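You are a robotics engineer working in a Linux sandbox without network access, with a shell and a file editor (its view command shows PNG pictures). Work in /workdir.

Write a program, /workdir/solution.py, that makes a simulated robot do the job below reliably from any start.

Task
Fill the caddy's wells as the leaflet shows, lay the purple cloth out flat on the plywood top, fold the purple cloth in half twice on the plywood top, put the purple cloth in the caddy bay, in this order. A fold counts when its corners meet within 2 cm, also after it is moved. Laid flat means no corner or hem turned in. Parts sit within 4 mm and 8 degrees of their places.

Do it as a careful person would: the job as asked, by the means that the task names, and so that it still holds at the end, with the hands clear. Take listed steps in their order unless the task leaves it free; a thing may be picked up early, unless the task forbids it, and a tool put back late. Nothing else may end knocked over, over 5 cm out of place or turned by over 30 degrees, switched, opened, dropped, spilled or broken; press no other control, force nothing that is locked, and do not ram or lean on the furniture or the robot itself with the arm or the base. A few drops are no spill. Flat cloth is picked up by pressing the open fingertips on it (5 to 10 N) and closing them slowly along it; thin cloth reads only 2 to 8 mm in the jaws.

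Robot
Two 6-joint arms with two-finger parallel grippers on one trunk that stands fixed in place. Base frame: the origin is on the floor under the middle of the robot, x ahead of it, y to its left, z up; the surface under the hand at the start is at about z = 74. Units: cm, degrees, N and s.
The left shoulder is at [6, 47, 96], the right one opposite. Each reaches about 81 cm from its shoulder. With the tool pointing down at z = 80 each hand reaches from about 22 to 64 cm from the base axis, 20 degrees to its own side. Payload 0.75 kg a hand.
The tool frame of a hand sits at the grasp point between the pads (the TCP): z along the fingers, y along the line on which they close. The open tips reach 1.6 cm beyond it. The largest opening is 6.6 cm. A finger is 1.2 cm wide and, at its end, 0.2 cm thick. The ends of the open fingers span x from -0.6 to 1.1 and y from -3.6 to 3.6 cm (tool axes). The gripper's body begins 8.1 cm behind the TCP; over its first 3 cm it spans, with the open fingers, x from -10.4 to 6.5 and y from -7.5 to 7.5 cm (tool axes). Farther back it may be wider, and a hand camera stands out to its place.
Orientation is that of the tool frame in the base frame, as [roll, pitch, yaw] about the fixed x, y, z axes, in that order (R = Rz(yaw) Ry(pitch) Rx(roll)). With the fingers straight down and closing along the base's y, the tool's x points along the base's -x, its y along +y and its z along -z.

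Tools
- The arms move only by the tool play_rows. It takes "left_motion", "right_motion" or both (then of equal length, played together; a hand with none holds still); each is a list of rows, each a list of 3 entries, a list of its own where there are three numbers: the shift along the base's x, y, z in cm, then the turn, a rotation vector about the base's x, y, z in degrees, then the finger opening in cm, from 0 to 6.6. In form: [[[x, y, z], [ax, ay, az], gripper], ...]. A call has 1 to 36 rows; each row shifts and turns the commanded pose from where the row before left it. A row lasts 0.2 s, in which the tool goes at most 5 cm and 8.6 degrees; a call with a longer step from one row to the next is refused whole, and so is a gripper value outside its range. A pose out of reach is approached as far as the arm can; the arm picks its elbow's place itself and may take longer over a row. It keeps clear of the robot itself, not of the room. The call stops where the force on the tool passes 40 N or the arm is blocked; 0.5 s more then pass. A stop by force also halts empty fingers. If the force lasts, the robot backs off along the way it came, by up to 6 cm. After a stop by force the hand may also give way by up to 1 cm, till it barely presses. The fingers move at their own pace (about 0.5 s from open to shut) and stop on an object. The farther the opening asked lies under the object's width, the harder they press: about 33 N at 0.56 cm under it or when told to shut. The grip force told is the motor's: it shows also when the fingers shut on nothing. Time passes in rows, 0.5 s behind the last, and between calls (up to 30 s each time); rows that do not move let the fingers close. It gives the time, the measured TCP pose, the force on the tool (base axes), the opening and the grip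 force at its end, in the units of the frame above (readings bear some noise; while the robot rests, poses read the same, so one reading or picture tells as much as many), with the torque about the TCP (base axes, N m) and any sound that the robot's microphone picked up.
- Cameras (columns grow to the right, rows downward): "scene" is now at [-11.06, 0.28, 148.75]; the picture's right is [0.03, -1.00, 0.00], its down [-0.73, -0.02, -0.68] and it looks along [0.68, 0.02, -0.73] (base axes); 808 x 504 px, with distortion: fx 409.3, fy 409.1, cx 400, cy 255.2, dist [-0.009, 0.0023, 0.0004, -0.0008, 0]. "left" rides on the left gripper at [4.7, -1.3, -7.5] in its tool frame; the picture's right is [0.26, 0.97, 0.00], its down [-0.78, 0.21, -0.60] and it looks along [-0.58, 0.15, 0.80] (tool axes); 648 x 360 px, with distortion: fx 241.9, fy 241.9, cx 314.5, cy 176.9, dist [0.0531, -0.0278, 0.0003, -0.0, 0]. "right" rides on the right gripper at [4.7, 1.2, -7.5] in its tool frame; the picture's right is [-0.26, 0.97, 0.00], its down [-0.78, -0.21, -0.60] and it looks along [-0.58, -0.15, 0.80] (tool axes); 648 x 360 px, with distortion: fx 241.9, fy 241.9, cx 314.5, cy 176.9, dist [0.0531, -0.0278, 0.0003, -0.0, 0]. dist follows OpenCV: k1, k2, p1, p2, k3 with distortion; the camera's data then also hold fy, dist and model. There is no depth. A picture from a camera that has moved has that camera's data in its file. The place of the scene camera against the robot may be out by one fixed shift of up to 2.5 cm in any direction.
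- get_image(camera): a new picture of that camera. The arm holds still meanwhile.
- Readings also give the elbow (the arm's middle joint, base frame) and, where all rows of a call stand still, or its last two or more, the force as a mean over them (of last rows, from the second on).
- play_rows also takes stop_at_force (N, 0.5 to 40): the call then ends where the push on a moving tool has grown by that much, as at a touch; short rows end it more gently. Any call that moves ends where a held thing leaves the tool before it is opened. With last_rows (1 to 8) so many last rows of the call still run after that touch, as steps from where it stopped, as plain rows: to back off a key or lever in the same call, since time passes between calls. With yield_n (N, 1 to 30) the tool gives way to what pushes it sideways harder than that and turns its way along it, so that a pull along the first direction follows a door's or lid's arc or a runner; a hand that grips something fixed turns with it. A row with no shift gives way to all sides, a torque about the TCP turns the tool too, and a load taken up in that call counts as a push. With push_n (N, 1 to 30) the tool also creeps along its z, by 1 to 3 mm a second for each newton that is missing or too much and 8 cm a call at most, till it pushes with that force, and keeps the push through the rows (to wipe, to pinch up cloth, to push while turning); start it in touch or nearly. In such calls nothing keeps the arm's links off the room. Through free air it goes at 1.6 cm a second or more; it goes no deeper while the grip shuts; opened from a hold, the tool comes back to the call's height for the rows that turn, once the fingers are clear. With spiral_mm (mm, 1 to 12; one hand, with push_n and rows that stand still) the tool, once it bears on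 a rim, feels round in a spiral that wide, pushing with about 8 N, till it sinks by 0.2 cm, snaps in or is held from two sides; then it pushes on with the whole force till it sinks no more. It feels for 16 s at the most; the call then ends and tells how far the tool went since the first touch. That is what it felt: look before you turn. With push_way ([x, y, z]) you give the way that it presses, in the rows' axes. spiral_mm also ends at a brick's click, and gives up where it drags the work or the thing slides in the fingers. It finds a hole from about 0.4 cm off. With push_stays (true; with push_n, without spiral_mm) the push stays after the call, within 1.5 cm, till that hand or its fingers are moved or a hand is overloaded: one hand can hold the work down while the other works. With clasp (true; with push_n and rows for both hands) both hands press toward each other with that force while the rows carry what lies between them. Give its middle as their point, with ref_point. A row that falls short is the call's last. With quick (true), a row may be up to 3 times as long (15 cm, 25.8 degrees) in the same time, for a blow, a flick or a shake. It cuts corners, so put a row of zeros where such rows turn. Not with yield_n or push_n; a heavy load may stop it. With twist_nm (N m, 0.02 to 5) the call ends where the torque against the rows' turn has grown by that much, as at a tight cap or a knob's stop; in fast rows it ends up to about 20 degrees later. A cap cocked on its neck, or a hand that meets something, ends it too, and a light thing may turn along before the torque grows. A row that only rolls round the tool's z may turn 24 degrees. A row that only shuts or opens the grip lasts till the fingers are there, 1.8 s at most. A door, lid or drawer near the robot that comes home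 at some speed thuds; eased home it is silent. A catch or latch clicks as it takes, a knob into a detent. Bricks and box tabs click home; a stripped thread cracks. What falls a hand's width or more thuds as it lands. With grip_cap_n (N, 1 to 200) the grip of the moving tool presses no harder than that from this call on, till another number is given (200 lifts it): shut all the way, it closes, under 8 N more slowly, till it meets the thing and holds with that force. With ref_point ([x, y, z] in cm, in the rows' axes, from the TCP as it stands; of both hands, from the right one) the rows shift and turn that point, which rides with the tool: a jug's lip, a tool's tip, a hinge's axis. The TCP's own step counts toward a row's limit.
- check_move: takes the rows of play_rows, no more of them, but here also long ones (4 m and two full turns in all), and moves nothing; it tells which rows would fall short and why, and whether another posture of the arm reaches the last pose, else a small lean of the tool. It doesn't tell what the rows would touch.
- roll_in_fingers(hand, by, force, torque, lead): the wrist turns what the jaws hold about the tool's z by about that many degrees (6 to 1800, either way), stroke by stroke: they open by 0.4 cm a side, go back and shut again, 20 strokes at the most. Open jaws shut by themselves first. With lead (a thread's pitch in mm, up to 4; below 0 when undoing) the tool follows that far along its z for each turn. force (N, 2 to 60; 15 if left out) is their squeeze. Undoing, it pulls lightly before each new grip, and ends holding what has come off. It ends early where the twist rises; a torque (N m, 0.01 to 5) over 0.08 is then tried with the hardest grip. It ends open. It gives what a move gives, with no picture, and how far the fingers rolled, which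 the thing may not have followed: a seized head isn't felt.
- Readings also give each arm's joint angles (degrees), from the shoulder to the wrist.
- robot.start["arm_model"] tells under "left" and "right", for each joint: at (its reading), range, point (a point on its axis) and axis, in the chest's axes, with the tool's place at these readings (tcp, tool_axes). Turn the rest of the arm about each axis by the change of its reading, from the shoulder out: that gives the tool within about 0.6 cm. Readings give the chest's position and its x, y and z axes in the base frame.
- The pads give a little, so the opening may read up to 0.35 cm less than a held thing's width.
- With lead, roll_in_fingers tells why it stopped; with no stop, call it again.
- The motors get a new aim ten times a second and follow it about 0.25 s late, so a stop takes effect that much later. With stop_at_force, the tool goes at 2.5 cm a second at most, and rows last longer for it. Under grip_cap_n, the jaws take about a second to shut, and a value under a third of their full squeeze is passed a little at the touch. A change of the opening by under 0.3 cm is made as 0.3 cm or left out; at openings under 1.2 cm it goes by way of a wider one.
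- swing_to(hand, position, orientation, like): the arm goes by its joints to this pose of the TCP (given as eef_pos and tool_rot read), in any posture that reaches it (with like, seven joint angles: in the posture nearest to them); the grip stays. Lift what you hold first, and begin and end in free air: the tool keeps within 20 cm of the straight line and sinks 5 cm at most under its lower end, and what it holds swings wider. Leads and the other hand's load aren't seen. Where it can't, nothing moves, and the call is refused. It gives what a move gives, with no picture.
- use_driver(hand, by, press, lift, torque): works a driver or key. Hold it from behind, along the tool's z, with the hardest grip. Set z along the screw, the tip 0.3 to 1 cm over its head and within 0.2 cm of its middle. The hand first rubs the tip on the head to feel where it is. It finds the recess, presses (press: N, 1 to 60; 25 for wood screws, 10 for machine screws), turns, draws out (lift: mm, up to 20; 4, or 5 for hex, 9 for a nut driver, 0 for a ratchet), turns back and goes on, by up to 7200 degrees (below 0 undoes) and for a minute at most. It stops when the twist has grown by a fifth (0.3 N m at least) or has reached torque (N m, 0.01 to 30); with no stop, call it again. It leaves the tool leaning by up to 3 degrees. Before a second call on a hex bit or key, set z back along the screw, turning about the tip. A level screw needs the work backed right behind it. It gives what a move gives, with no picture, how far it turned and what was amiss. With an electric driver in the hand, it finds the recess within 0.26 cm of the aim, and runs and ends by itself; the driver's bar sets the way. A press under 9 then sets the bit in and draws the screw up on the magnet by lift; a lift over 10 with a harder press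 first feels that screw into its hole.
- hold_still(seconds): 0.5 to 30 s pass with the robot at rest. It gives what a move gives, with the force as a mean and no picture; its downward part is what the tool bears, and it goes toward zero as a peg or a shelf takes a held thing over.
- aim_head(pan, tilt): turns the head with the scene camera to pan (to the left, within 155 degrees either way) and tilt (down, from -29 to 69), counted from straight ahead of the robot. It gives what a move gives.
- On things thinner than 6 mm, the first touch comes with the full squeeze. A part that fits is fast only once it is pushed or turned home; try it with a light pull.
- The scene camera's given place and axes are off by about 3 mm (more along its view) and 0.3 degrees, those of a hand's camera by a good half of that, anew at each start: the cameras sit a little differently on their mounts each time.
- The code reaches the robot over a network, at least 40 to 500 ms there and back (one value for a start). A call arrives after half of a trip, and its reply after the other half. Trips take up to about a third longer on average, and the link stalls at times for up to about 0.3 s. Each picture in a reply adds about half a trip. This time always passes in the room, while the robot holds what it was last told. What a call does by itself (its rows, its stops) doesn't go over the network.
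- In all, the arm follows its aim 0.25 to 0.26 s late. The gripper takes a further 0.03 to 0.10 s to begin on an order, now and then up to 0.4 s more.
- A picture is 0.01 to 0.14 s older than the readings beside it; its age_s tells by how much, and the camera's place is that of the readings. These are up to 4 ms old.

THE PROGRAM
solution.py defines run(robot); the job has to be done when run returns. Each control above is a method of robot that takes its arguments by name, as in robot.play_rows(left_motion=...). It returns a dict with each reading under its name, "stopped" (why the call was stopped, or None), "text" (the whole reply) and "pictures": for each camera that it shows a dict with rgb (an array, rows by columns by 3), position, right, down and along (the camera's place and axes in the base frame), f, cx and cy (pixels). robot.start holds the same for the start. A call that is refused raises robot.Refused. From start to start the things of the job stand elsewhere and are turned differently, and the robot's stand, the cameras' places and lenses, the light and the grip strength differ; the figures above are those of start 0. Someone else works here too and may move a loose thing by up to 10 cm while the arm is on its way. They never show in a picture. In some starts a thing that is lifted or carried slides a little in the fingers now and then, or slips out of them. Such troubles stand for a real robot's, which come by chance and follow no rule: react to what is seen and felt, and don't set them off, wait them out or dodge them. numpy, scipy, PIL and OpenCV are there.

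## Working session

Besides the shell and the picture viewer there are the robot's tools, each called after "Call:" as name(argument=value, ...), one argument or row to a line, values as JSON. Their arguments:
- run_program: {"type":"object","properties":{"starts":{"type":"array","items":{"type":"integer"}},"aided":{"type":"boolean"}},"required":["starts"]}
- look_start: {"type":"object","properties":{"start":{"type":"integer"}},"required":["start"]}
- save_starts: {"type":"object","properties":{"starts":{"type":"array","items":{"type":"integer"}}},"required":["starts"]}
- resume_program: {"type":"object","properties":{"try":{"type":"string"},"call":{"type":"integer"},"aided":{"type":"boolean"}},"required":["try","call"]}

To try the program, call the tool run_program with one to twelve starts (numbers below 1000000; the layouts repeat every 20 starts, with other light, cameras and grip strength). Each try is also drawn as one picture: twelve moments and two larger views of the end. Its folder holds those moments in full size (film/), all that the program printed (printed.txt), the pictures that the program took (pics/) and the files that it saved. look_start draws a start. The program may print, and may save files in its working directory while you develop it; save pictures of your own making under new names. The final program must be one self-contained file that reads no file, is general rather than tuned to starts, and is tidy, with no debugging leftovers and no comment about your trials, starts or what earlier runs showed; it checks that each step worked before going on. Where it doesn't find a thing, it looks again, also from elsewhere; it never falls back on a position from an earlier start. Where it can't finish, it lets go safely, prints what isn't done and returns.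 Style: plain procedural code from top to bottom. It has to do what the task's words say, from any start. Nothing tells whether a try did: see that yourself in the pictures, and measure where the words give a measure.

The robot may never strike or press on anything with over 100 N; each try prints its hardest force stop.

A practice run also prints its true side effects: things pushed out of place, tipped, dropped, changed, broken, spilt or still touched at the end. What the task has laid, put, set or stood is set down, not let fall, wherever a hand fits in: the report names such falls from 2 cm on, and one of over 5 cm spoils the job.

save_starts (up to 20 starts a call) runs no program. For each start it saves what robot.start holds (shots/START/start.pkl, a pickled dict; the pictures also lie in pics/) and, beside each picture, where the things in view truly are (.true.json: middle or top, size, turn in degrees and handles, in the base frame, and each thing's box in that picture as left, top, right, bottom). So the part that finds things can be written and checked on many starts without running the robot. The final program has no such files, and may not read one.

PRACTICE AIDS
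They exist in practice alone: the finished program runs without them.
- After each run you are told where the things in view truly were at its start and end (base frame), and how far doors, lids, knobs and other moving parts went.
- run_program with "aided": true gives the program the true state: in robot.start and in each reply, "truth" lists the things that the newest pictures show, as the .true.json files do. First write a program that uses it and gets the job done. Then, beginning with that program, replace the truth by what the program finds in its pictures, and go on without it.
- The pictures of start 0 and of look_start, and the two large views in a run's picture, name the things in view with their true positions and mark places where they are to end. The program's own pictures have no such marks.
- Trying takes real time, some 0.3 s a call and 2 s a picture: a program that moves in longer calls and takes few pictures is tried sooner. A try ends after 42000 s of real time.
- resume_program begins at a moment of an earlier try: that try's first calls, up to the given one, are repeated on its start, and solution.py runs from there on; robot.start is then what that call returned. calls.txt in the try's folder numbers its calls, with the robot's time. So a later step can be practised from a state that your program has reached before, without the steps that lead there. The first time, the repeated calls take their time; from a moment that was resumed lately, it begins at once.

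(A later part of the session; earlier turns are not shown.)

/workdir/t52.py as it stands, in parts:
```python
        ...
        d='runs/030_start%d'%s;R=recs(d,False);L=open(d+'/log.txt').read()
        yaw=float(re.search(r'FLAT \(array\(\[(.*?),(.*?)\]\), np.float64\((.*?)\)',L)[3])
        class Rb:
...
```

Call:
run_program(
  starts=[101,102,107,112,103,108,109,111,113,115,116,119],
  aided=true,
)

```text
start 101: the program ran to its end; ended at 945 s after 431 calls; force stops 0; side effects: none; picture: runs/041_start101/film.png
truly, at the start (base frame, cm): wax tin middle [49.6, -29.5, 76.4], turned -86.0 degrees; pocket lube can middle [69.6, -33.7, 79.6], turned -148.0 degrees; tyre sealant bottle middle [36.4, -26.4, 78.6], turned -109.0 degrees; chrome polish bottle middle [53.6, -41.4, 78.9], turned -84.0 degrees; visor spray bottle middle [41.5, -46.8, 79.0], turned -127.0 degrees; touch-up paint bottle middle [40.9, -34.1, 77.4], turned -115.0 degrees; spare bulb case middle [65.3, -26.2, 76.9], turned -170.0 degrees; purple cloth middle [45.6, 29.3, 76.3], its own corners [[40.9, 27.5, 74.1], [48.2, 20.4, 74.1], [40.1, 25.0, 78.2], [50.5, 41.7, 74.3]], 21% lying open; plywood top top [66.0, 0.0, 74.0], turned -90.0 degrees; caddy bay top [44.6, -10.0, 74.4], turned -90.0 degrees; care kit caddy middle [51.0, -10.0, 75.5], turned -90.0 degrees
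truly, at the end (base frame, cm): wax tin middle [63.9, -3.5, 76.8], turned 4.0 degrees; pocket lube can middle [64.2, -10.8, 80.0], turned -121.0 degrees; tyre sealant bottle middle [64.4, -17.0, 79.0], turned -90.0 degrees; chrome polish bottle middle [57.8, -3.1, 79.3], turned -90.0 degrees; visor spray bottle middle [58.0, -9.0, 79.4], turned -22.0 degrees; touch-up paint bottle middle [58.0, -13.7, 77.8], turned -71.0 degrees; spare bulb case middle [57.8, -17.9, 77.3], turned -89.0 degrees; purple cloth middle [44.1, -9.6, 74.8], its own corners [[37.1, -3.0, 75.3], [38.4, -3.8, 74.9], [37.7, -1.8, 74.6], [37.7, -2.1, 74.5]], 26% lying open; plywood top top [66.0, 0.0, 74.0], turned -90.0 degrees; caddy bay top [44.7, -9.8, 74.4], turned -90.0 degrees
Done.

start 102: the program ran to its end; ended at 316 s after 194 calls; force stops 0; side effects: none; picture: runs/041_start102/film.png
truly, at the start (base frame, cm): wax tin middle [60.1, -22.1, 76.4], turned 41.0 degrees; pocket lube can middle [63.3, -10.5, 79.6], turned -146.0 degrees; tyre sealant bottle middle [37.9, -22.1, 78.6], turned 34.0 degrees; chrome polish bottle middle [51.4, -28.2, 78.9], turned 168.0 degrees; visor spray bottle middle [44.4, -35.3, 79.0], turned 24.0 degrees; touch-up paint bottle middle [33.4, -30.0, 77.4], turned -111.0 degrees; spare bulb case middle [28.4, -26.4, 76.9], turned 8.0 degrees; purple cloth middle [45.5, 37.0, 76.0], its own corners [[40.5, 36.5, 74.1], [46.9, 29.7, 74.1], [47.5, 31.3, 77.4], [48.8, 49.8, 74.1]], 23% lying open; plywood top top [56.0, 10.0, 74.0], turned -90.0 degrees; caddy bay top [34.6, 0.0, 74.4], turned -90.0 degrees; care kit caddy middle [41.0, 0.0, 75.5], turned -90.0 degrees
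truly, at the end (base frame, cm): wax tin middle [53.7, 6.5, 76.8], turned 116.0 degrees; pocket lube can middle [54.3, -0.8, 80.0], turned -131.0 degrees; tyre sealant bottle middle [54.2, -7.3, 79.0], turned 0.0 degrees; chrome polish bottle middle [60.1, -26.1, 76.5], turned 15.0 degrees; visor spray bottle middle [47.7, 0.8, 79.4], turned 23.0 degrees; touch-up paint bottle middle [47.7, -3.7, 77.8], turned -81.0 degrees; spare bulb case middle [47.8, -8.1, 77.3], turned -90.0 degrees; purple cloth middle [45.5, 37.0, 76.0], its own corners [[40.5, 36.5, 74.1], [46.9, 29.7, 74.1], [47.5, 31.3, 77.4], [48.8, 49.8, 74.1]], 23% lying open; plywood top top [56.0, 10.0, 74.0], turned -90.0 degrees; caddy bay top [34.6, 0.0, 74.4], turned -90.0 degrees
Not done: the cloth is untouched, and these parts are not in their wells: red

start 107: the program ran to its end; ended at 1116 s after 489 calls; force stops 0; side effects: none; picture: runs/041_start107/film.png
truly, at the start (base frame, cm): wax tin middle [64.3, -21.5, 76.4], turned -116.0 degrees; pocket lube can middle [44.5, -26.3, 79.6], turned 109.0 degrees; tyre sealant bottle middle [23.4, -43.3, 78.6], turned 64.0 degrees; chrome polish bottle middle [44.2, -39.4, 78.9], turned -116.0 degrees; visor spray bottle middle [35.0, -20.8, 79.0], turned -67.0 degrees; touch-up paint bottle middle [36.5, -29.7, 77.4], turned 4.0 degrees; spare bulb case middle [22.9, -28.9, 76.9], turned -113.0 degrees; purple cloth middle [36.8, 22.0, 76.5], its own corners [[32.2, 20.3, 74.1], [37.4, 11.9, 74.1], [31.1, 18.4, 77.7], [40.7, 33.4, 74.1]], 20% lying open; plywood top top [51.0, 5.0, 74.0], turned -90.0 degrees; caddy bay top [29.6, -5.0, 74.4], turned -90.0 degrees; care kit caddy middle [36.0, -5.0, 75.5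], turned -90.0 degrees
truly, at the end (base frame, cm): wax tin middle [48.9, 1.6, 76.8], turned -86.0 degrees; pocket lube can middle [49.3, -5.5, 80.0], turned 120.0 degrees; tyre sealant bottle middle [49.4, -12.1, 79.0], turned 0.0 degrees; chrome polish bottle middle [42.6, 2.0, 79.3], turned -90.0 degrees; visor spray bottle middle [42.9, -3.9, 79.4], turned -171.0 degrees; touch-up paint bottle middle [42.9, -8.7, 77.8], turned 49.0 degrees; spare bulb case middle [42.9, -12.9, 77.3], turned 89.0 degrees; purple cloth middle [29.4, -4.6, 74.9], its own corners [[23.2, 2.8, 75.1], [23.0, 2.4, 74.5], [22.7, 2.8, 74.6], [22.7, 3.0, 75.0]], 26% lying open; plywood top top [51.0, 5.0, 74.0], turned -90.0 degrees; caddy bay top [29.7, -4.8, 74.4], turned -90.0 degrees
Done.

start 112: the program ran to its end; ended at 981 s after 767 calls; force stops 4, the hardest at 40 N; side effects: ck cloth is still touched; picture: runs/041_start112/film.png
truly, at the start (base frame, cm): wax tin middle [32.9, -47.6, 76.4], turned -18.0 degrees; pocket lube can middle [62.8, -32.0, 79.6], turned -22.0 degrees; tyre sealant bottle middle [39.6, -37.3, 78.6], turned 20.0 degrees; chrome polish bottle middle [47.2, -54.3, 78.9], turned -101.0 degrees; visor spray bottle middle [53.8, -36.8, 79.0], turned 116.0 degrees; touch-up paint bottle middle [52.0, -30.3, 77.4], turned 163.0 degrees; spare bulb case middle [53.5, -50.6, 76.9], turned 64.0 degrees; purple cloth middle [46.9, 21.9, 76.5], its own corners [[42.8, 20.6, 74.1], [48.3, 16.3, 74.1], [42.2, 22.2, 74.1], [49.3, 33.0, 74.1]], 21% lying open; plywood top top [61.0, -5.0, 74.0], turned -90.0 degrees; caddy bay top [39.6, -15.0, 74.4], turned -90.0 degrees; care kit caddy middle [46.0, -15.0, 75.5], turned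 -90.0 degrees
truly, at the end (base frame, cm): wax tin middle [58.7, -8.7, 76.8], turned -33.0 degrees; pocket lube can middle [59.2, -15.8, 80.0], turned -4.0 degrees; tyre sealant bottle middle [59.2, -22.4, 79.0], turned 90.0 degrees; chrome polish bottle middle [52.5, -8.3, 79.3], turned -90.0 degrees; visor spray bottle middle [52.8, -14.1, 79.4], turned 41.0 degrees; touch-up paint bottle middle [52.7, -18.8, 77.8], turned -138.0 degrees; spare bulb case middle [52.7, -23.1, 77.3], turned 90.0 degrees; purple cloth middle [42.5, 12.1, 74.2], its own corners [[25.6, 24.0, 74.1], [54.5, 28.7, 74.1], [58.9, -0.5, 74.1], [34.8, -0.5, 74.3]], 93% lying open; plywood top top [61.0, -5.0, 74.0], turned -90.0 degrees; caddy bay top [39.5, -15.0, 74.4], turned -90.0 degrees; care kit caddy middle [45.9, -15.0, 75.5], turned -90.0 degrees
Not done: the cloth is not folded and put in the bay

start 103: the program ran to its end; ended at 1423 s after 685 calls; force stops 1, the hardest at 40 N; side effects: none; picture: runs/041_start103/film.png
truly, at the start (base frame, cm): wax tin middle [57.4, -27.3, 76.4], turned 2.0 degrees; pocket lube can middle [41.8, -40.7, 79.6], turned 141.0 degrees; tyre sealant bottle middle [28.7, -23.2, 78.6], turned -77.0 degrees; chrome polish bottle middle [49.5, -27.8, 78.9], turned -168.0 degrees; visor spray bottle middle [26.0, -30.8, 79.0], turned -125.0 degrees; touch-up paint bottle middle [44.4, -20.7, 77.4], turned -94.0 degrees; spare bulb case middle [27.0, -37.5, 76.9], turned 156.0 degrees; purple cloth middle [39.1, 26.7, 76.2], its own corners [[34.0, 25.8, 74.1], [38.4, 16.9, 74.1], [33.3, 25.3, 77.5], [47.1, 34.4, 74.1]], 20% lying open; plywood top top [51.0, 5.0, 74.0], turned -90.0 degrees; caddy bay top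 [29.6, -5.0, 74.4], turned -90.0 degrees; care kit caddy middle [36.0, -5.0, 75.5], turned -90.0 degrees
truly, at the end (base frame, cm): wax tin middle [48.8, 1.5, 76.8], turned -57.0 degrees; pocket lube can middle [49.3, -5.7, 80.0], turned 167.0 degrees; tyre sealant bottle middle [49.2, -12.0, 79.0], turned -1.0 degrees; chrome polish bottle middle [42.6, 1.9, 79.3], turned -91.0 degrees; visor spray bottle middle [42.9, -4.0, 79.4], turned 160.0 degrees; touch-up paint bottle middle [42.9, -8.6, 77.8], turned -49.0 degrees; spare bulb case middle [42.8, -12.9, 77.3], turned -90.0 degrees; purple cloth middle [29.2, -4.4, 74.9], its own corners [[22.4, 3.0, 74.7], [22.8, 1.6, 75.6], [23.3, 2.9, 74.8], [22.4, 2.6, 74.8]], 26% lying open; plywood top top [51.0, 5.0, 74.0], turned -90.0 degrees; caddy bay top [29.7, -4.8, 74.4], turned -90.0 degrees
Done.

start 108: the program ran to its end; ended at 347 s after 233 calls; force stops 0; side effects: none; picture: runs/041_start108/film.png
truly, at the start (base frame, cm): wax tin middle [39.9, -30.1, 76.4], turned -152.0 degrees; pocket lube can middle [73.6, -28.4, 79.6], turned -55.0 degrees; tyre sealant bottle middle [58.9, -24.6, 78.6], turned -64.0 degrees; chrome polish bottle middle [48.8, -26.7, 78.9], turned 54.0 degrees; visor spray bottle middle [40.3, -21.2, 79.0], turned -109.0 degrees; touch-up paint bottle middle [72.2, -20.5, 77.4], turned 179.0 degrees; spare bulb case middle [48.1, -43.5, 76.9], turned 43.0 degrees; purple cloth middle [52.5, 27.5, 76.3], its own corners [[48.2, 27.2, 74.1], [55.1, 20.8, 74.1], [49.6, 23.5, 80.8], [50.2, 41.1, 74.1]], 21% lying open; plywood top top [61.0, 5.0, 74.0], turned -90.0 degrees; caddy bay top [39.6, -5.0, 74.4], turned -90.0 degrees; care kit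 caddy middle [46.0, -5.0, 75.5], turned -90.0 degrees
truly, at the end (base frame, cm): wax tin middle [58.7, 1.4, 76.8], turned 115.0 degrees; pocket lube can middle [59.1, -5.9, 80.0], turned -44.0 degrees; tyre sealant bottle middle [56.3, -20.5, 75.9], turned 116.0 degrees; chrome polish bottle middle [52.5, 1.9, 79.3], turned 90.0 degrees; visor spray bottle middle [52.7, -4.2, 79.4], turned -94.0 degrees; touch-up paint bottle middle [52.6, -8.8, 77.8], turned -122.0 degrees; spare bulb case middle [52.8, -13.2, 77.3], turned 90.0 degrees; purple cloth middle [52.5, 27.5, 76.3], its own corners [[48.2, 27.2, 74.1], [55.1, 20.8, 74.1], [49.6, 23.5, 80.8], [50.2, 41.1, 74.1]], 21% lying open; plywood top top [61.0, 5.0, 74.0], turned -90.0 degrees; caddy bay top [39.6, -5.0, 74.4], turned -90.0 degrees
Not done: the cloth is untouched, and these parts are not in their wells: green

start 109: the program ran to its end; ended at 724 s after 340 calls; force stops 0; side effects: none; picture: runs/041_start109/film.png
truly, at the start (base frame, cm): wax tin middle [53.9, -26.1, 76.4], turned -19.0 degrees; pocket lube can middle [64.7, -21.3, 79.6], turned 82.0 degrees; tyre sealant bottle middle [43.3, -37.4, 78.6], turned -103.0 degrees; chrome polish bottle middle [33.3, -38.2, 78.9], turned 72.0 degrees; visor spray bottle middle [58.5, -33.6, 79.0], turned -166.0 degrees; touch-up paint bottle middle [44.7, -22.2, 77.4], turned 95.0 degrees; spare bulb case middle [33.8, -28.1, 76.9], turned -171.0 degrees; purple cloth middle [46.6, 23.2, 75.9], its own corners [[42.4, 23.7, 74.1], [46.7, 16.7, 74.1], [42.5, 20.7, 74.8], [56.2, 34.4, 75.0]], 21% lying open; plywood top top [61.0, 5.0, 74.0], turned -90.0 degrees; caddy bay top [39.6, -5.0, 74.4], turned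 -90.0 degrees; care kit caddy middle [46.0, -5.0, 75.5], turned -90.0 degrees
truly, at the end (base frame, cm): wax tin middle [58.8, 1.3, 76.8], turned -48.0 degrees; pocket lube can middle [59.1, -5.8, 80.0], turned 97.0 degrees; tyre sealant bottle middle [59.1, -12.3, 79.0], turned -90.0 degrees; chrome polish bottle middle [52.6, 1.7, 79.3], turned -90.0 degrees; visor spray bottle middle [52.7, -4.3, 79.4], turned -121.0 degrees; touch-up paint bottle middle [52.8, -8.8, 77.8], turned 124.0 degrees; spare bulb case middle [52.8, -13.1, 77.3], turned 91.0 degrees; purple cloth middle [39.3, -4.6, 74.9], its own corners [[32.4, 3.0, 75.0], [32.9, 2.2, 75.2], [33.4, 3.1, 74.5], [32.7, 2.9, 74.7]], 27% lying open; plywood top top [61.0, 5.0, 74.0], turned -90.0 degrees; caddy bay top [39.5, -5.0, 74.4], turned -90.0 degrees
Done.

start 111: the program ran to its end; ended at 368 s after 223 calls; force stops 0; side effects: none; picture: runs/041_start111/film.png
truly, at the start (base frame, cm): wax tin middle [44.6, -42.6, 76.4], turned 159.0 degrees; pocket lube can middle [58.5, -22.7, 79.6], turned 136.0 degrees; tyre sealant bottle middle [36.4, -25.2, 78.6], turned -156.0 degrees; chrome polish bottle middle [62.5, -32.9, 78.9], turned -101.0 degrees; visor spray bottle middle [46.1, -26.4, 79.0], turned 90.0 degrees; touch-up paint bottle middle [49.5, -20.0, 77.4], turned 116.0 degrees; spare bulb case middle [50.8, -32.9, 76.9], turned 134.0 degrees; purple cloth middle [46.6, 36.1, 76.4], its own corners [[42.0, 35.8, 74.1], [47.1, 29.5, 74.1], [40.1, 33.8, 74.1], [45.8, 48.7, 74.1]], 20% lying open; plywood top top [61.0, 5.0, 74.0], turned -90.0 degrees; caddy bay top [39.6, -5.0, 74.4], turned -90.0 degrees; care kit caddy middle [46.0, -5.0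, 75.5], turned -90.0 degrees
truly, at the end (base frame, cm): wax tin middle [58.8, 1.5, 76.8], turned 99.0 degrees; pocket lube can middle [59.2, -5.7, 80.0], turned 135.0 degrees; tyre sealant bottle middle [36.4, -25.2, 78.6], turned -156.0 degrees; chrome polish bottle middle [52.6, 1.8, 79.3], turned -89.0 degrees; visor spray bottle middle [52.9, -4.1, 79.4], turned 117.0 degrees; touch-up paint bottle middle [52.9, -8.6, 77.8], turned 146.0 degrees; spare bulb case middle [52.9, -12.9, 77.3], turned 90.0 degrees; purple cloth middle [46.6, 36.1, 76.4], its own corners [[42.0, 35.8, 74.1], [47.1, 29.5, 74.1], [40.1, 33.8, 74.1], [45.8, 48.7, 74.1]], 20% lying open; plywood top top [61.0, 5.0, 74.0], turned -90.0 degrees; caddy bay top [39.7, -4.9, 74.4], turned -90.0 degrees
Not done: the cloth is untouched, and these parts are not in their wells: green

start 113: the program ran to its end; ended at 860 s after 382 calls; force stops 0; side effects: none; picture: runs/041_start113/film.png
truly, at the start (base frame, cm): wax tin middle [55.2, -46.1, 76.4], turned 157.0 degrees; pocket lube can middle [58.0, -32.4, 79.6], turned -39.0 degrees; tyre sealant bottle middle [46.1, -50.7, 78.6], turned -141.0 degrees; chrome polish bottle middle [45.6, -37.2, 78.9], turned 173.0 degrees; visor spray bottle middle [37.9, -30.5, 79.0], turned 116.0 degrees; touch-up paint bottle middle [40.0, -50.5, 77.4], turned -121.0 degrees; spare bulb case middle [34.8, -41.4, 76.9], turned -62.0 degrees; purple cloth middle [53.2, 22.3, 76.1], its own corners [[47.9, 19.9, 74.1], [54.4, 11.6, 74.1], [47.4, 22.5, 77.8], [58.9, 34.5, 74.2]], 22% lying open; plywood top top [61.0, -5.0, 74.0], turned -90.0 degrees; caddy bay top [39.6, -15.0, 74.4], turned -90.0 degrees; care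 kit caddy middle [46.0, -15.0, 75.5], turned -90.0 degrees
truly, at the end (base frame, cm): wax tin middle [58.9, -8.5, 76.8], turned -173.0 degrees; pocket lube can middle [59.3, -15.9, 80.0], turned -22.0 degrees; tyre sealant bottle middle [59.2, -22.2, 79.0], turned 0.0 degrees; chrome polish bottle middle [52.8, -8.2, 79.3], turned 90.0 degrees; visor spray bottle middle [52.8, -14.1, 79.4], turned 176.0 degrees; touch-up paint bottle middle [52.9, -18.7, 77.8], turned -46.0 degrees; spare bulb case middle [52.9, -23.0, 77.3], turned -90.0 degrees; purple cloth middle [39.3, -15.1, 74.9], its own corners [[32.7, -7.6, 74.8], [32.9, -8.3, 75.1], [33.1, -7.5, 74.5], [32.6, -7.5, 74.6]], 27% lying open; plywood top top [61.0, -5.0, 74.0], turned -90.0 degrees; caddy bay top [39.7, -15.0, 74.4], turned -90.0 degrees
Done.

start 115: the program ran to its end; ended at 915 s after 441 calls; force stops 0; side effects: none; picture: runs/041_start115/film.png
truly, at the start (base frame, cm): wax tin middle [23.5, -53.4, 76.4], turned 83.0 degrees; pocket lube can middle [28.8, -39.9, 79.6], turned -173.0 degrees; tyre sealant bottle middle [49.7, -50.3, 78.6], turned 140.0 degrees; chrome polish bottle middle [44.2, -39.8, 78.9], turned -99.0 degrees; visor spray bottle middle [51.2, -35.8, 79.0], turned 10.0 degrees; touch-up paint bottle middle [27.0, -30.3, 77.4], turned -88.0 degrees; spare bulb case middle [55.4, -43.7, 76.9], turned -121.0 degrees; purple cloth middle [36.0, 13.9, 76.1], its own corners [[31.0, 13.5, 74.1], [34.5, 4.4, 74.1], [29.8, 14.0, 76.4], [45.8, 21.8, 74.1]], 19% lying open; plywood top top [51.0, -5.0, 74.0], turned -90.0 degrees; caddy bay top [29.6, -15.0, 74.4], turned -90.0 degrees; care kit caddy middle [36.0, -15.0, 75.5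], turned -90.0 degrees; leaflet middle [71.9, -16.2, 87.3], turned -87.0 degrees
truly, at the end (base frame, cm): wax tin middle [48.8, -8.5, 76.8], turned 53.0 degrees; pocket lube can middle [49.2, -15.8, 80.0], turned -160.0 degrees; tyre sealant bottle middle [49.1, -22.3, 79.0], turned -90.0 degrees; chrome polish bottle middle [42.6, -8.2, 79.3], turned -90.0 degrees; visor spray bottle middle [42.7, -14.2, 79.4], turned -65.0 degrees; touch-up paint bottle middle [42.9, -18.8, 77.8], turned -57.0 degrees; spare bulb case middle [42.8, -23.0, 77.3], turned -90.0 degrees; purple cloth middle [29.0, -14.9, 74.9], its own corners [[22.3, -7.5, 75.0], [22.7, -7.3, 74.5], [23.1, -7.0, 74.5], [23.5, -10.0, 75.0]], 26% lying open; plywood top top [51.0, -5.0, 74.0], turned -90.0 degrees; caddy bay top [29.6, -15.0, 74.4], turned -90.0 degrees
Done.

start 116: the program ran to its end; ended at 947 s after 497 calls; force stops 0; side effects: none; picture: runs/041_start116/film.png
truly, at the start (base frame, cm): wax tin middle [28.7, -21.1, 76.4], turned 107.0 degrees; pocket lube can middle [51.3, -24.0, 79.6], turned -177.0 degrees; tyre sealant bottle middle [51.9, -35.5, 78.6], turned -85.0 degrees; chrome polish bottle middle [66.4, -29.6, 78.9], turned 19.0 degrees; visor spray bottle middle [39.4, -26.8, 79.0], turned 172.0 degrees; touch-up paint bottle middle [61.7, -23.7, 77.4], turned -70.0 degrees; spare bulb case middle [39.8, -35.7, 76.9], turned 91.0 degrees; purple cloth middle [48.1, 30.4, 75.6], its own corners [[44.8, 30.8, 74.1], [45.9, 19.6, 74.1], [41.3, 26.2, 74.6], [58.2, 41.1, 74.1]], 26% lying open; plywood top top [56.0, 5.0, 74.0], turned -90.0 degrees; caddy bay top [34.6, -5.0, 74.4], turned -90.0 degrees; care kit caddy middle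 [41.0, -5.0, 75.5], turned -90.0 degrees
truly, at the end (base frame, cm): wax tin middle [53.9, 1.3, 76.8], turned 31.0 degrees; pocket lube can middle [54.2, -5.8, 80.0], turned -164.0 degrees; tyre sealant bottle middle [54.1, -12.3, 79.0], turned 0.0 degrees; chrome polish bottle middle [47.6, 1.8, 79.3], turned 91.0 degrees; visor spray bottle middle [47.7, -4.2, 79.4], turned -129.0 degrees; touch-up paint bottle middle [47.8, -8.7, 77.8], turned -25.0 degrees; spare bulb case middle [47.7, -13.1, 77.3], turned 90.0 degrees; purple cloth middle [34.4, -4.8, 74.8], its own corners [[27.7, 2.3, 74.6], [27.9, 2.4, 74.5], [27.6, 1.8, 75.0], [27.4, 2.3, 74.8]], 27% lying open; plywood top top [56.0, 5.0, 74.0], turned -90.0 degrees; caddy bay top [34.6, -4.9, 74.4], turned -90.0 degrees
Done.

start 119: the program ran to its end; ended at 942 s after 549 calls; force stops 0; side effects: none; picture: runs/041_start119/film.png
truly, at the start (base frame, cm): wax tin middle [40.8, -35.6, 76.4], turned 159.0 degrees; pocket lube can middle [64.7, -28.5, 79.6], turned -28.0 degrees; tyre sealant bottle middle [56.4, -22.0, 78.6], turned 84.0 degrees; chrome polish bottle middle [51.8, -33.2, 78.9], turned 70.0 degrees; visor spray bottle middle [39.7, -26.7, 79.0], turned 175.0 degrees; touch-up paint bottle middle [66.3, -18.8, 77.4], turned -43.0 degrees; spare bulb case middle [61.7, -40.8, 76.9], turned 147.0 degrees; purple cloth middle [51.8, 28.6, 76.2], its own corners [[47.2, 27.0, 74.1], [53.7, 18.8, 74.1], [46.0, 26.1, 78.3], [56.6, 40.1, 74.1]], 19% lying open; plywood top top [61.0, 5.0, 74.0], turned -90.0 degrees; caddy bay top [39.6, -5.0, 74.4], turned -90.0 degrees; care kit caddy middle [46.0, -5.0, 75.5], turned -90.0 degrees
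truly, at the end (base frame, cm): wax tin middle [58.8, 1.5, 76.8], turned 98.0 degrees; pocket lube can middle [59.2, -5.7, 80.0], turned -13.0 degrees; tyre sealant bottle middle [59.0, -12.3, 79.0], turned 180.0 degrees; chrome polish bottle middle [52.7, 1.9, 79.3], turned 90.0 degrees; visor spray bottle middle [52.7, -4.2, 79.4], turned -125.0 degrees; touch-up paint bottle middle [52.7, -8.7, 77.8], turned 1.0 degrees; spare bulb case middle [52.8, -13.0, 77.3], turned 90.0 degrees; purple cloth middle [39.4, -5.1, 74.8], its own corners [[32.8, 2.2, 74.9], [32.7, 2.6, 74.7], [32.5, 2.0, 74.6], [32.9, 1.8, 74.5]], 27% lying open; plywood top top [61.0, 5.0, 74.0], turned -90.0 degrees; caddy bay top [39.6, -4.9, 74.4], turned -90.0 degrees
Done.
```

```bash
cd /workdir; for r in runs/041_*; do echo "== $r"; grep -E "GAPS (flat|fold1|fold2|end)|FAULT|STOPPED|FLAT |END" $r/log.txt | cut -c1-125 | sed -E 's/np.float64//g; s/\] \[\[.*//' | awk '!/FAULT None/' | head -24; done
```

```text
== runs/041_start101
[330 721 936] FLAT (array([46.77593034, 19.80551358]), (-1.0))
[330 721 936] GAPS flat [28.6, 29.5, 29.3, 29.4, 41.9, 40.7
[348 774 1159] GAPS fold1 [0.7, 0.4, 29.8, 29.4, 30.1, 29.1
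[377 829 1322] GAPS fold2 [2.2, 0.3, 0.4, 2.7, 0.6, 2.4
[431 945 1747] END None
[431 945 1747] GAPS end [1.6, 0.3, 1.3, 2.1, 1.5, 1.9
== runs/041_start102
[107 178 140] STOPPED ['right'] stopped in row 6 (right hand): the held thing left the tool; the commanded pose is now the [(
[194 316 248] END the cloth is untouched, and these parts are not in their wells: red
[194 316 248] GAPS end [9.3, 18.8, 15.7, 3.7, 9.3, 20.2
== runs/041_start103
[370 782 1271] FAULT 137.0 [(47.0)]
[398 837 1417] STOPPED ['left'] stopped in row 11 (left hand): the force on the tool passed its limit at 40 N (the reading [(
[409 860 1459] FAULT 106.0 []
[458 957 1671] FAULT 224.0 [(134.0), (44.0)]
[521 1086 1853] FAULT 35.0 [(125.0)]
[584 1214 2019] FLAT (array([32.02340158, 23.56834411]), (0.0))
[584 1214 2019] GAPS flat [28.5, 29.1, 28.8, 29.0, 40.9, 40.7
[603 1262 2088] GAPS fold1 [1.1, 1.0, 29.0, 29.3, 29.5, 28.8
[632 1318 2175] GAPS fold2 [1.3, 1.0, 1.6, 0.5, 1.5, 1.0
[685 1423 2391] END None
[685 1423 2391] GAPS end [1.7, 0.9, 0.4, 1.6, 0.9, 1.3
== runs/041_start107
[388 881 1195] FLAT (array([32.85426153, 22.76245859]), (1.0))
[388 881 1195] GAPS flat [29.1, 29.4, 28.6, 29.1, 41.4, 40.7
[406 942 1435] GAPS fold1 [29.0, 29.4, 0.7, 2.3, 29.7, 28.7
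[442 1015 1625] GAPS fold2 [1.9, 1.0, 0.8, 0.8, 1.5, 1.6
[489 1116 1855] END None
[489 1116 1855] GAPS end [0.7, 0.4, 0.5, 0.5, 0.7, 0.8
== runs/041_start108
[130 196 166] STOPPED ['right'] stopped in row 8 (right hand): the held thing left the tool; the commanded pose is now the [(
[233 347 295] END the cloth is untouched, and these parts are not in their wells: green
[233 347 295] GAPS end [9.4, 18.8, 14.0, 9.1, 7.8, 20.9
== runs/041_start109
[232 480 447] FLAT (array([41.57135605, 24.24858078]), (3.0))
[232 480 447] GAPS flat [28.9, 29.1, 29.4, 29.3, 41.9, 40.6
[251 541 565] GAPS fold1 [0.9, 0.7, 29.7, 29.7, 30.0, 29.4
[286 609 684] GAPS fold2 [0.9, 0.7, 0.9, 0.6, 1.1, 0.8
[340 724 924] END None
[340 724 924] GAPS end [1.0, 0.8, 0.4, 1.2, 1.1, 0.9
== runs/041_start111
[223 368 290] END the cloth is untouched, and these parts are not in their wells: green
[223 368 290] GAPS end [8.1, 16.0, 13.4, 8.2, 2.8, 19.2
== runs/041_start112
[62 97 75] STOPPED ['right'] stopped in row 6 (right hand): the held thing left the tool; the commanded pose is now the [(arr
[291 521 588] FLAT (array([45.68124363, 12.91966725]), (-8.0))
[291 521 588] GAPS flat [28.9, 29.3, 28.9, 29.3, 41.5, 40.8
[294 528 594] STOPPED ['left'] out of reach [(array([31.9,  0.3, 87.7]), array([  6.4, -22.4,  -3. ]))]
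[296 529 595] STOPPED ['right'] out of reach [(array([42.5, -2.3, 93.1]), array([-10.4, -15.9,  -4. ]))]
[296 529 595] GAPS fold1 [28.9, 29.3, 28.9, 29.3, 41.5, 40.8
[296 529 595] GAPS fold2 [28.9, 29.3, 28.9, 29.3, 41.5, 40.8
[297 531 596] STOPPED ['left'] stopped in row 5 (left hand): the force on the tool passed its limit at 40 N (the readings [(a
[299 533 601] STOPPED ['left'] stopped in row 5 (left hand): the force on the tool passed its limit at 40 N (the readings [(a
[321 578 655] STOPPED ['left'] out of reach [(array([44.7,  0.1, 76.1]), array([-12.4,  15.3,   3.3]))]
[322 578 657] STOPPED ['left'] out of reach [(array([44.9, -0.1, 76.1]), array([ 3.7, -5.4, -2.7]))]
[323 579 658] STOPPED ['left'] out of reach [(array([44.9, -0.1, 76.4]), array([-5.7,  7.6, -3.6]))]
[325 580 660] STOPPED ['left'] out of reach [(array([45. , -0.1, 76.5]), array([-5.9,  6.6, -2.7]))]
[326 581 661] STOPPED ['left'] out of reach [(array([45. , -0.2, 76.5]), array([-1.4,  0.8, -2.9]))]
[327 582 662] STOPPED ['left'] out of reach [(array([45. , -0.2, 76.3]), array([ 11.8, -14.1,  -7.7]))]
[328 583 663] STOPPED ['left'] out of reach [(array([45. , -0.2, 76.4]), array([ 2.3, -3. , -6.9]))]
[329 583 664] STOPPED ['left'] out of reach [(array([45.1, -0.2, 76.7]), array([-0.1, -0.8, -8.5]))]
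[331 585 666] STOPPED ['left'] out of reach [(array([45.1, -0.2, 76.8]), array([ 1.8, -3.3, -8.4]))]
[351 627 709] STOPPED ['left'] out of reach [(array([41.7,  5.7, 83.9]), array([-10. ,  13.3,   2.2]))]
[352 628 709] STOPPED ['left'] out of reach [(array([41.7,  5.7, 83.9]), array([-12.2,  17. ,   1.1]))]
[353 628 710] STOPPED ['left'] out of reach [(array([41.7,  5.6, 83.9]), array([-6.2,  9.1,  3.4]))]
[354 630 711] STOPPED ['left'] out of reach [(array([41.3,  5.2, 81.4]), array([  3. ,  -2.6, -10.5]))]
[355 631 711] STOPPED ['left'] out of reach [(array([41.2,  5.3, 81.5]), array([  0. ,   1.1, -12.1]))]
[357 632 713] STOPPED ['left'] out of reach [(array([41.2,  5.3, 81.5]), array([  1.8,  -0.5, -11.2]))]
== runs/041_start113
[289 644 696] FLAT (array([42.95602902, 13.93718381]), (-4.0))
[289 644 696] GAPS flat [29.3, 29.2, 29.7, 29.4, 41.5, 41.6
[306 696 790] GAPS fold1 [0.5, 0.5, 29.7, 29.7, 29.7, 29.7
[335 755 882] GAPS fold2 [0.6, 0.6, 0.5, 0.6, 0.6, 0.8
[382 859 1423] END None
[382 859 1423] GAPS end [0.8, 0.5, 0.2, 1.0, 0.5, 1.0
== runs/041_start115
[342 702 815] FLAT (array([39.03734253, 14.28683798]), (-2.0))
[342 702 815] GAPS flat [28.7, 28.8, 29.3, 28.2, 41.5, 39.8
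[358 751 913] GAPS fold1 [29.0, 28.0, 2.2, 0.5, 29.4, 27.6
[387 804 1083] GAPS fold2 [0.7, 1.8, 2.1, 0.2, 0.8, 1.6
[441 915 1590] END None
[441 915 1590] GAPS end [0.7, 3.1, 2.8, 0.5, 1.1, 2.9
== runs/041_start116
[395 744 898] FLAT (array([36.51847811, 24.46739286]), (1.0))
[395 744 898] GAPS flat [29.1, 29.1, 29.4, 29.4, 41.4, 41.4
[413 790 1064] GAPS fold1 [0.5, 0.6, 29.4, 29.6, 29.5, 29.5
[442 839 1240] GAPS fold2 [0.4, 0.5, 0.7, 0.6, 0.7, 0.8
[497 947 1665] END None
[497 947 1665] GAPS end [0.2, 0.6, 0.4, 0.8, 0.6, 0.6
== runs/041_start119
[446 749 839] FLAT (array([39.77871588, 24.48050269]), (-1.0))
[446 749 839] GAPS flat [29.4, 29.6, 29.3, 29.5, 41.8, 41.5
[466 796 927] GAPS fold1 [0.4, 0.5, 29.8, 29.6, 29.9, 29.5
[495 841 1077] GAPS fold2 [0.5, 0.5, 1.5, 1.3, 1.5, 1.3
[549 942 1508] END None
[549 942 1508] GAPS end [0.5, 0.5, 0.6, 0.6, 0.5, 0.8
```

```bash
cd /workdir; echo 102; awk '/^\[(10[0-9]|11[0-9]|12[0-9]|13[0-5]) /' runs/041_start102/log.txt | grep -v -E "search (tin|blue|teal|orange|white|green)" | cut -c1-230 | head -70
```

```text
102
[100 164 131] sight [(102, 0.93), (98, 0.91)] caddy moved [0.02, 0.01, 0.0] -0.51 cam [-0.0, -0.0, -0.01]
[100 164 131] seated? green 86 0.97 true ([0.0, -0.07, 0.0], 0, 0, 'caddy', [41.0, 0.0], -90.0)
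[100 164 131] plan red {'cost': 11.116805898887385, 'grasp': (9.5, 39, 240), 'turn': 180, 'spot': None} least 0.04 9.67
[102 171 135] refine red [51.04, -27.3, 73.96] 78.04 [(82, 0.9761904761904762)] 0.52 0.91
[102 171 135] refine teal [43.98, -34.4, 73.98] -0.0 [(102, 0.8869565217391304)] 0.3 0.99
[103 173 136] arrive [[-0.15, 0.05, 0.07]]
[104 173 136] refine red [51.05, -27.3, 73.97] 78.11 [(80, 0.975609756097561)] 0.52 0.92
[104 173 136] approached red ([-0.2, 0.0, -0.03], 0, 0)
[105 175 137] at grasp [0.16, -0.01, -0.02] [-8.2, -5.6, 3.6]
[106 176 138] closed 1.97 2.1
[107 178 140] STOPPED ['right'] stopped in row 6 (right hand): the held thing left the tool; the commanded pose is now the [(array([ 51. , -27.2,  95.6]), array([-1. , -0.4,  0. ]))]
[107 178 140] withdrawn [0.0, 0.0, 0.0]
[114 191 148] track caddy [-0.03, 0.08, 0.0] -0.32 250 1.0
[114 191 148] search red 1.0 False 0.98 [56.0, -25.5, 74.0]
[114 191 148] search red 1.0 True 1.07 [54.77, -26.77, 76.5]
[114 191 149] survey {'red': ([-0.45, -0.3, 0.0], 90, 0), 'teal': ([-0.25, -0.1, 0.0], 0, 0), 'orange': ([-0.08, -0.23, 0.0], 0, 0), 'white': ([-0.25, -0.0, 0.0], 0, -8)}
[114 191 149] plan red {'cost': inf, 'grasp': (5.000000000000001, -16, 0), 'turn': 0, 'spot': None} least inf 9.67
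[119 199 154] track caddy [-0.03, 0.08, 0.0] -0.36 251 1.0
[119 199 154] search red 1.0 False 0.99 [56.0, -25.5, 74.0]
[119 199 155] search red 1.0 True 1.06 [54.77, -26.77, 76.5]
[119 199 155] survey {'red': ([-0.45, -0.3, 0.0], 90, 0), 'teal': ([-0.25, -0.1, 0.0], 0, 0), 'orange': ([-0.08, -0.23, 0.0], 0, 0), 'white': ([-0.25, -0.0, 0.0], 0, -8)}
[119 199 155] plan red {'cost': inf, 'grasp': (5.000000000000001, -16, 0), 'turn': 0, 'spot': None} least inf 9.67
[124 206 160] track caddy [-0.03, 0.08, 0.0] -0.35 250 1.0
[124 206 160] search red 1.0 False 0.98 [56.0, -25.5, 74.0]
[124 206 160] search red 1.0 True 1.07 [54.77, -26.77, 76.5]
[124 206 161] survey {'red': ([-0.45, -0.3, 0.0], 90, 0), 'teal': ([-0.25, -0.1, 0.0], 0, 0), 'orange': ([-0.08, -0.23, 0.0], 0, 0), 'white': ([-0.25, -0.0, 0.0], 0, -8)}
[124 206 161] plan red {'cost': inf, 'grasp': (5.000000000000001, -16, 0), 'turn': 0, 'spot': None} least inf 9.67
[129 214 166] track caddy [-0.03, 0.09, 0.0] -0.34 251 1.0
[129 214 166] search red 1.0 False 0.98 [56.0, -25.5, 74.0]
[129 214 166] search red 1.0 True 1.07 [54.77, -26.77, 76.5]
[129 214 167] survey {'red': ([-0.45, -0.3, 0.0], 90, 0), 'teal': ([-0.25, -0.1, 0.0], 0, 0), 'orange': ([-0.08, -0.23, 0.0], 0, 0), 'white': ([-0.25, -0.0, 0.0], 0, -8)}
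[129 214 167] plan red {'cost': inf, 'grasp': (5.000000000000001, -16, 0), 'turn': 0, 'spot': None} least inf 9.67
[134 222 172] track caddy [-0.04, 0.09, 0.0] -0.35 251 1.0
[134 222 172] search red 1.0 False 0.98 [56.0, -25.5, 74.0]
[134 222 172] search red 1.0 True 1.07 [54.77, -26.77, 76.5]
[134 222 173] survey {'red': ([-0.45, -0.3, 0.0], 90, 0), 'teal': ([-0.25, -0.1, 0.0], 0, 0), 'orange': ([-0.08, -0.23, 0.0], 0, 0), 'white': ([-0.25, -0.0, 0.0], 0, -8)}
[134 222 173] plan teal {'cost': 3.499574380121036, 'grasp': (5.2, 24, 45), 'turn': 0, 'spot': None} least 0.02 2.6
```

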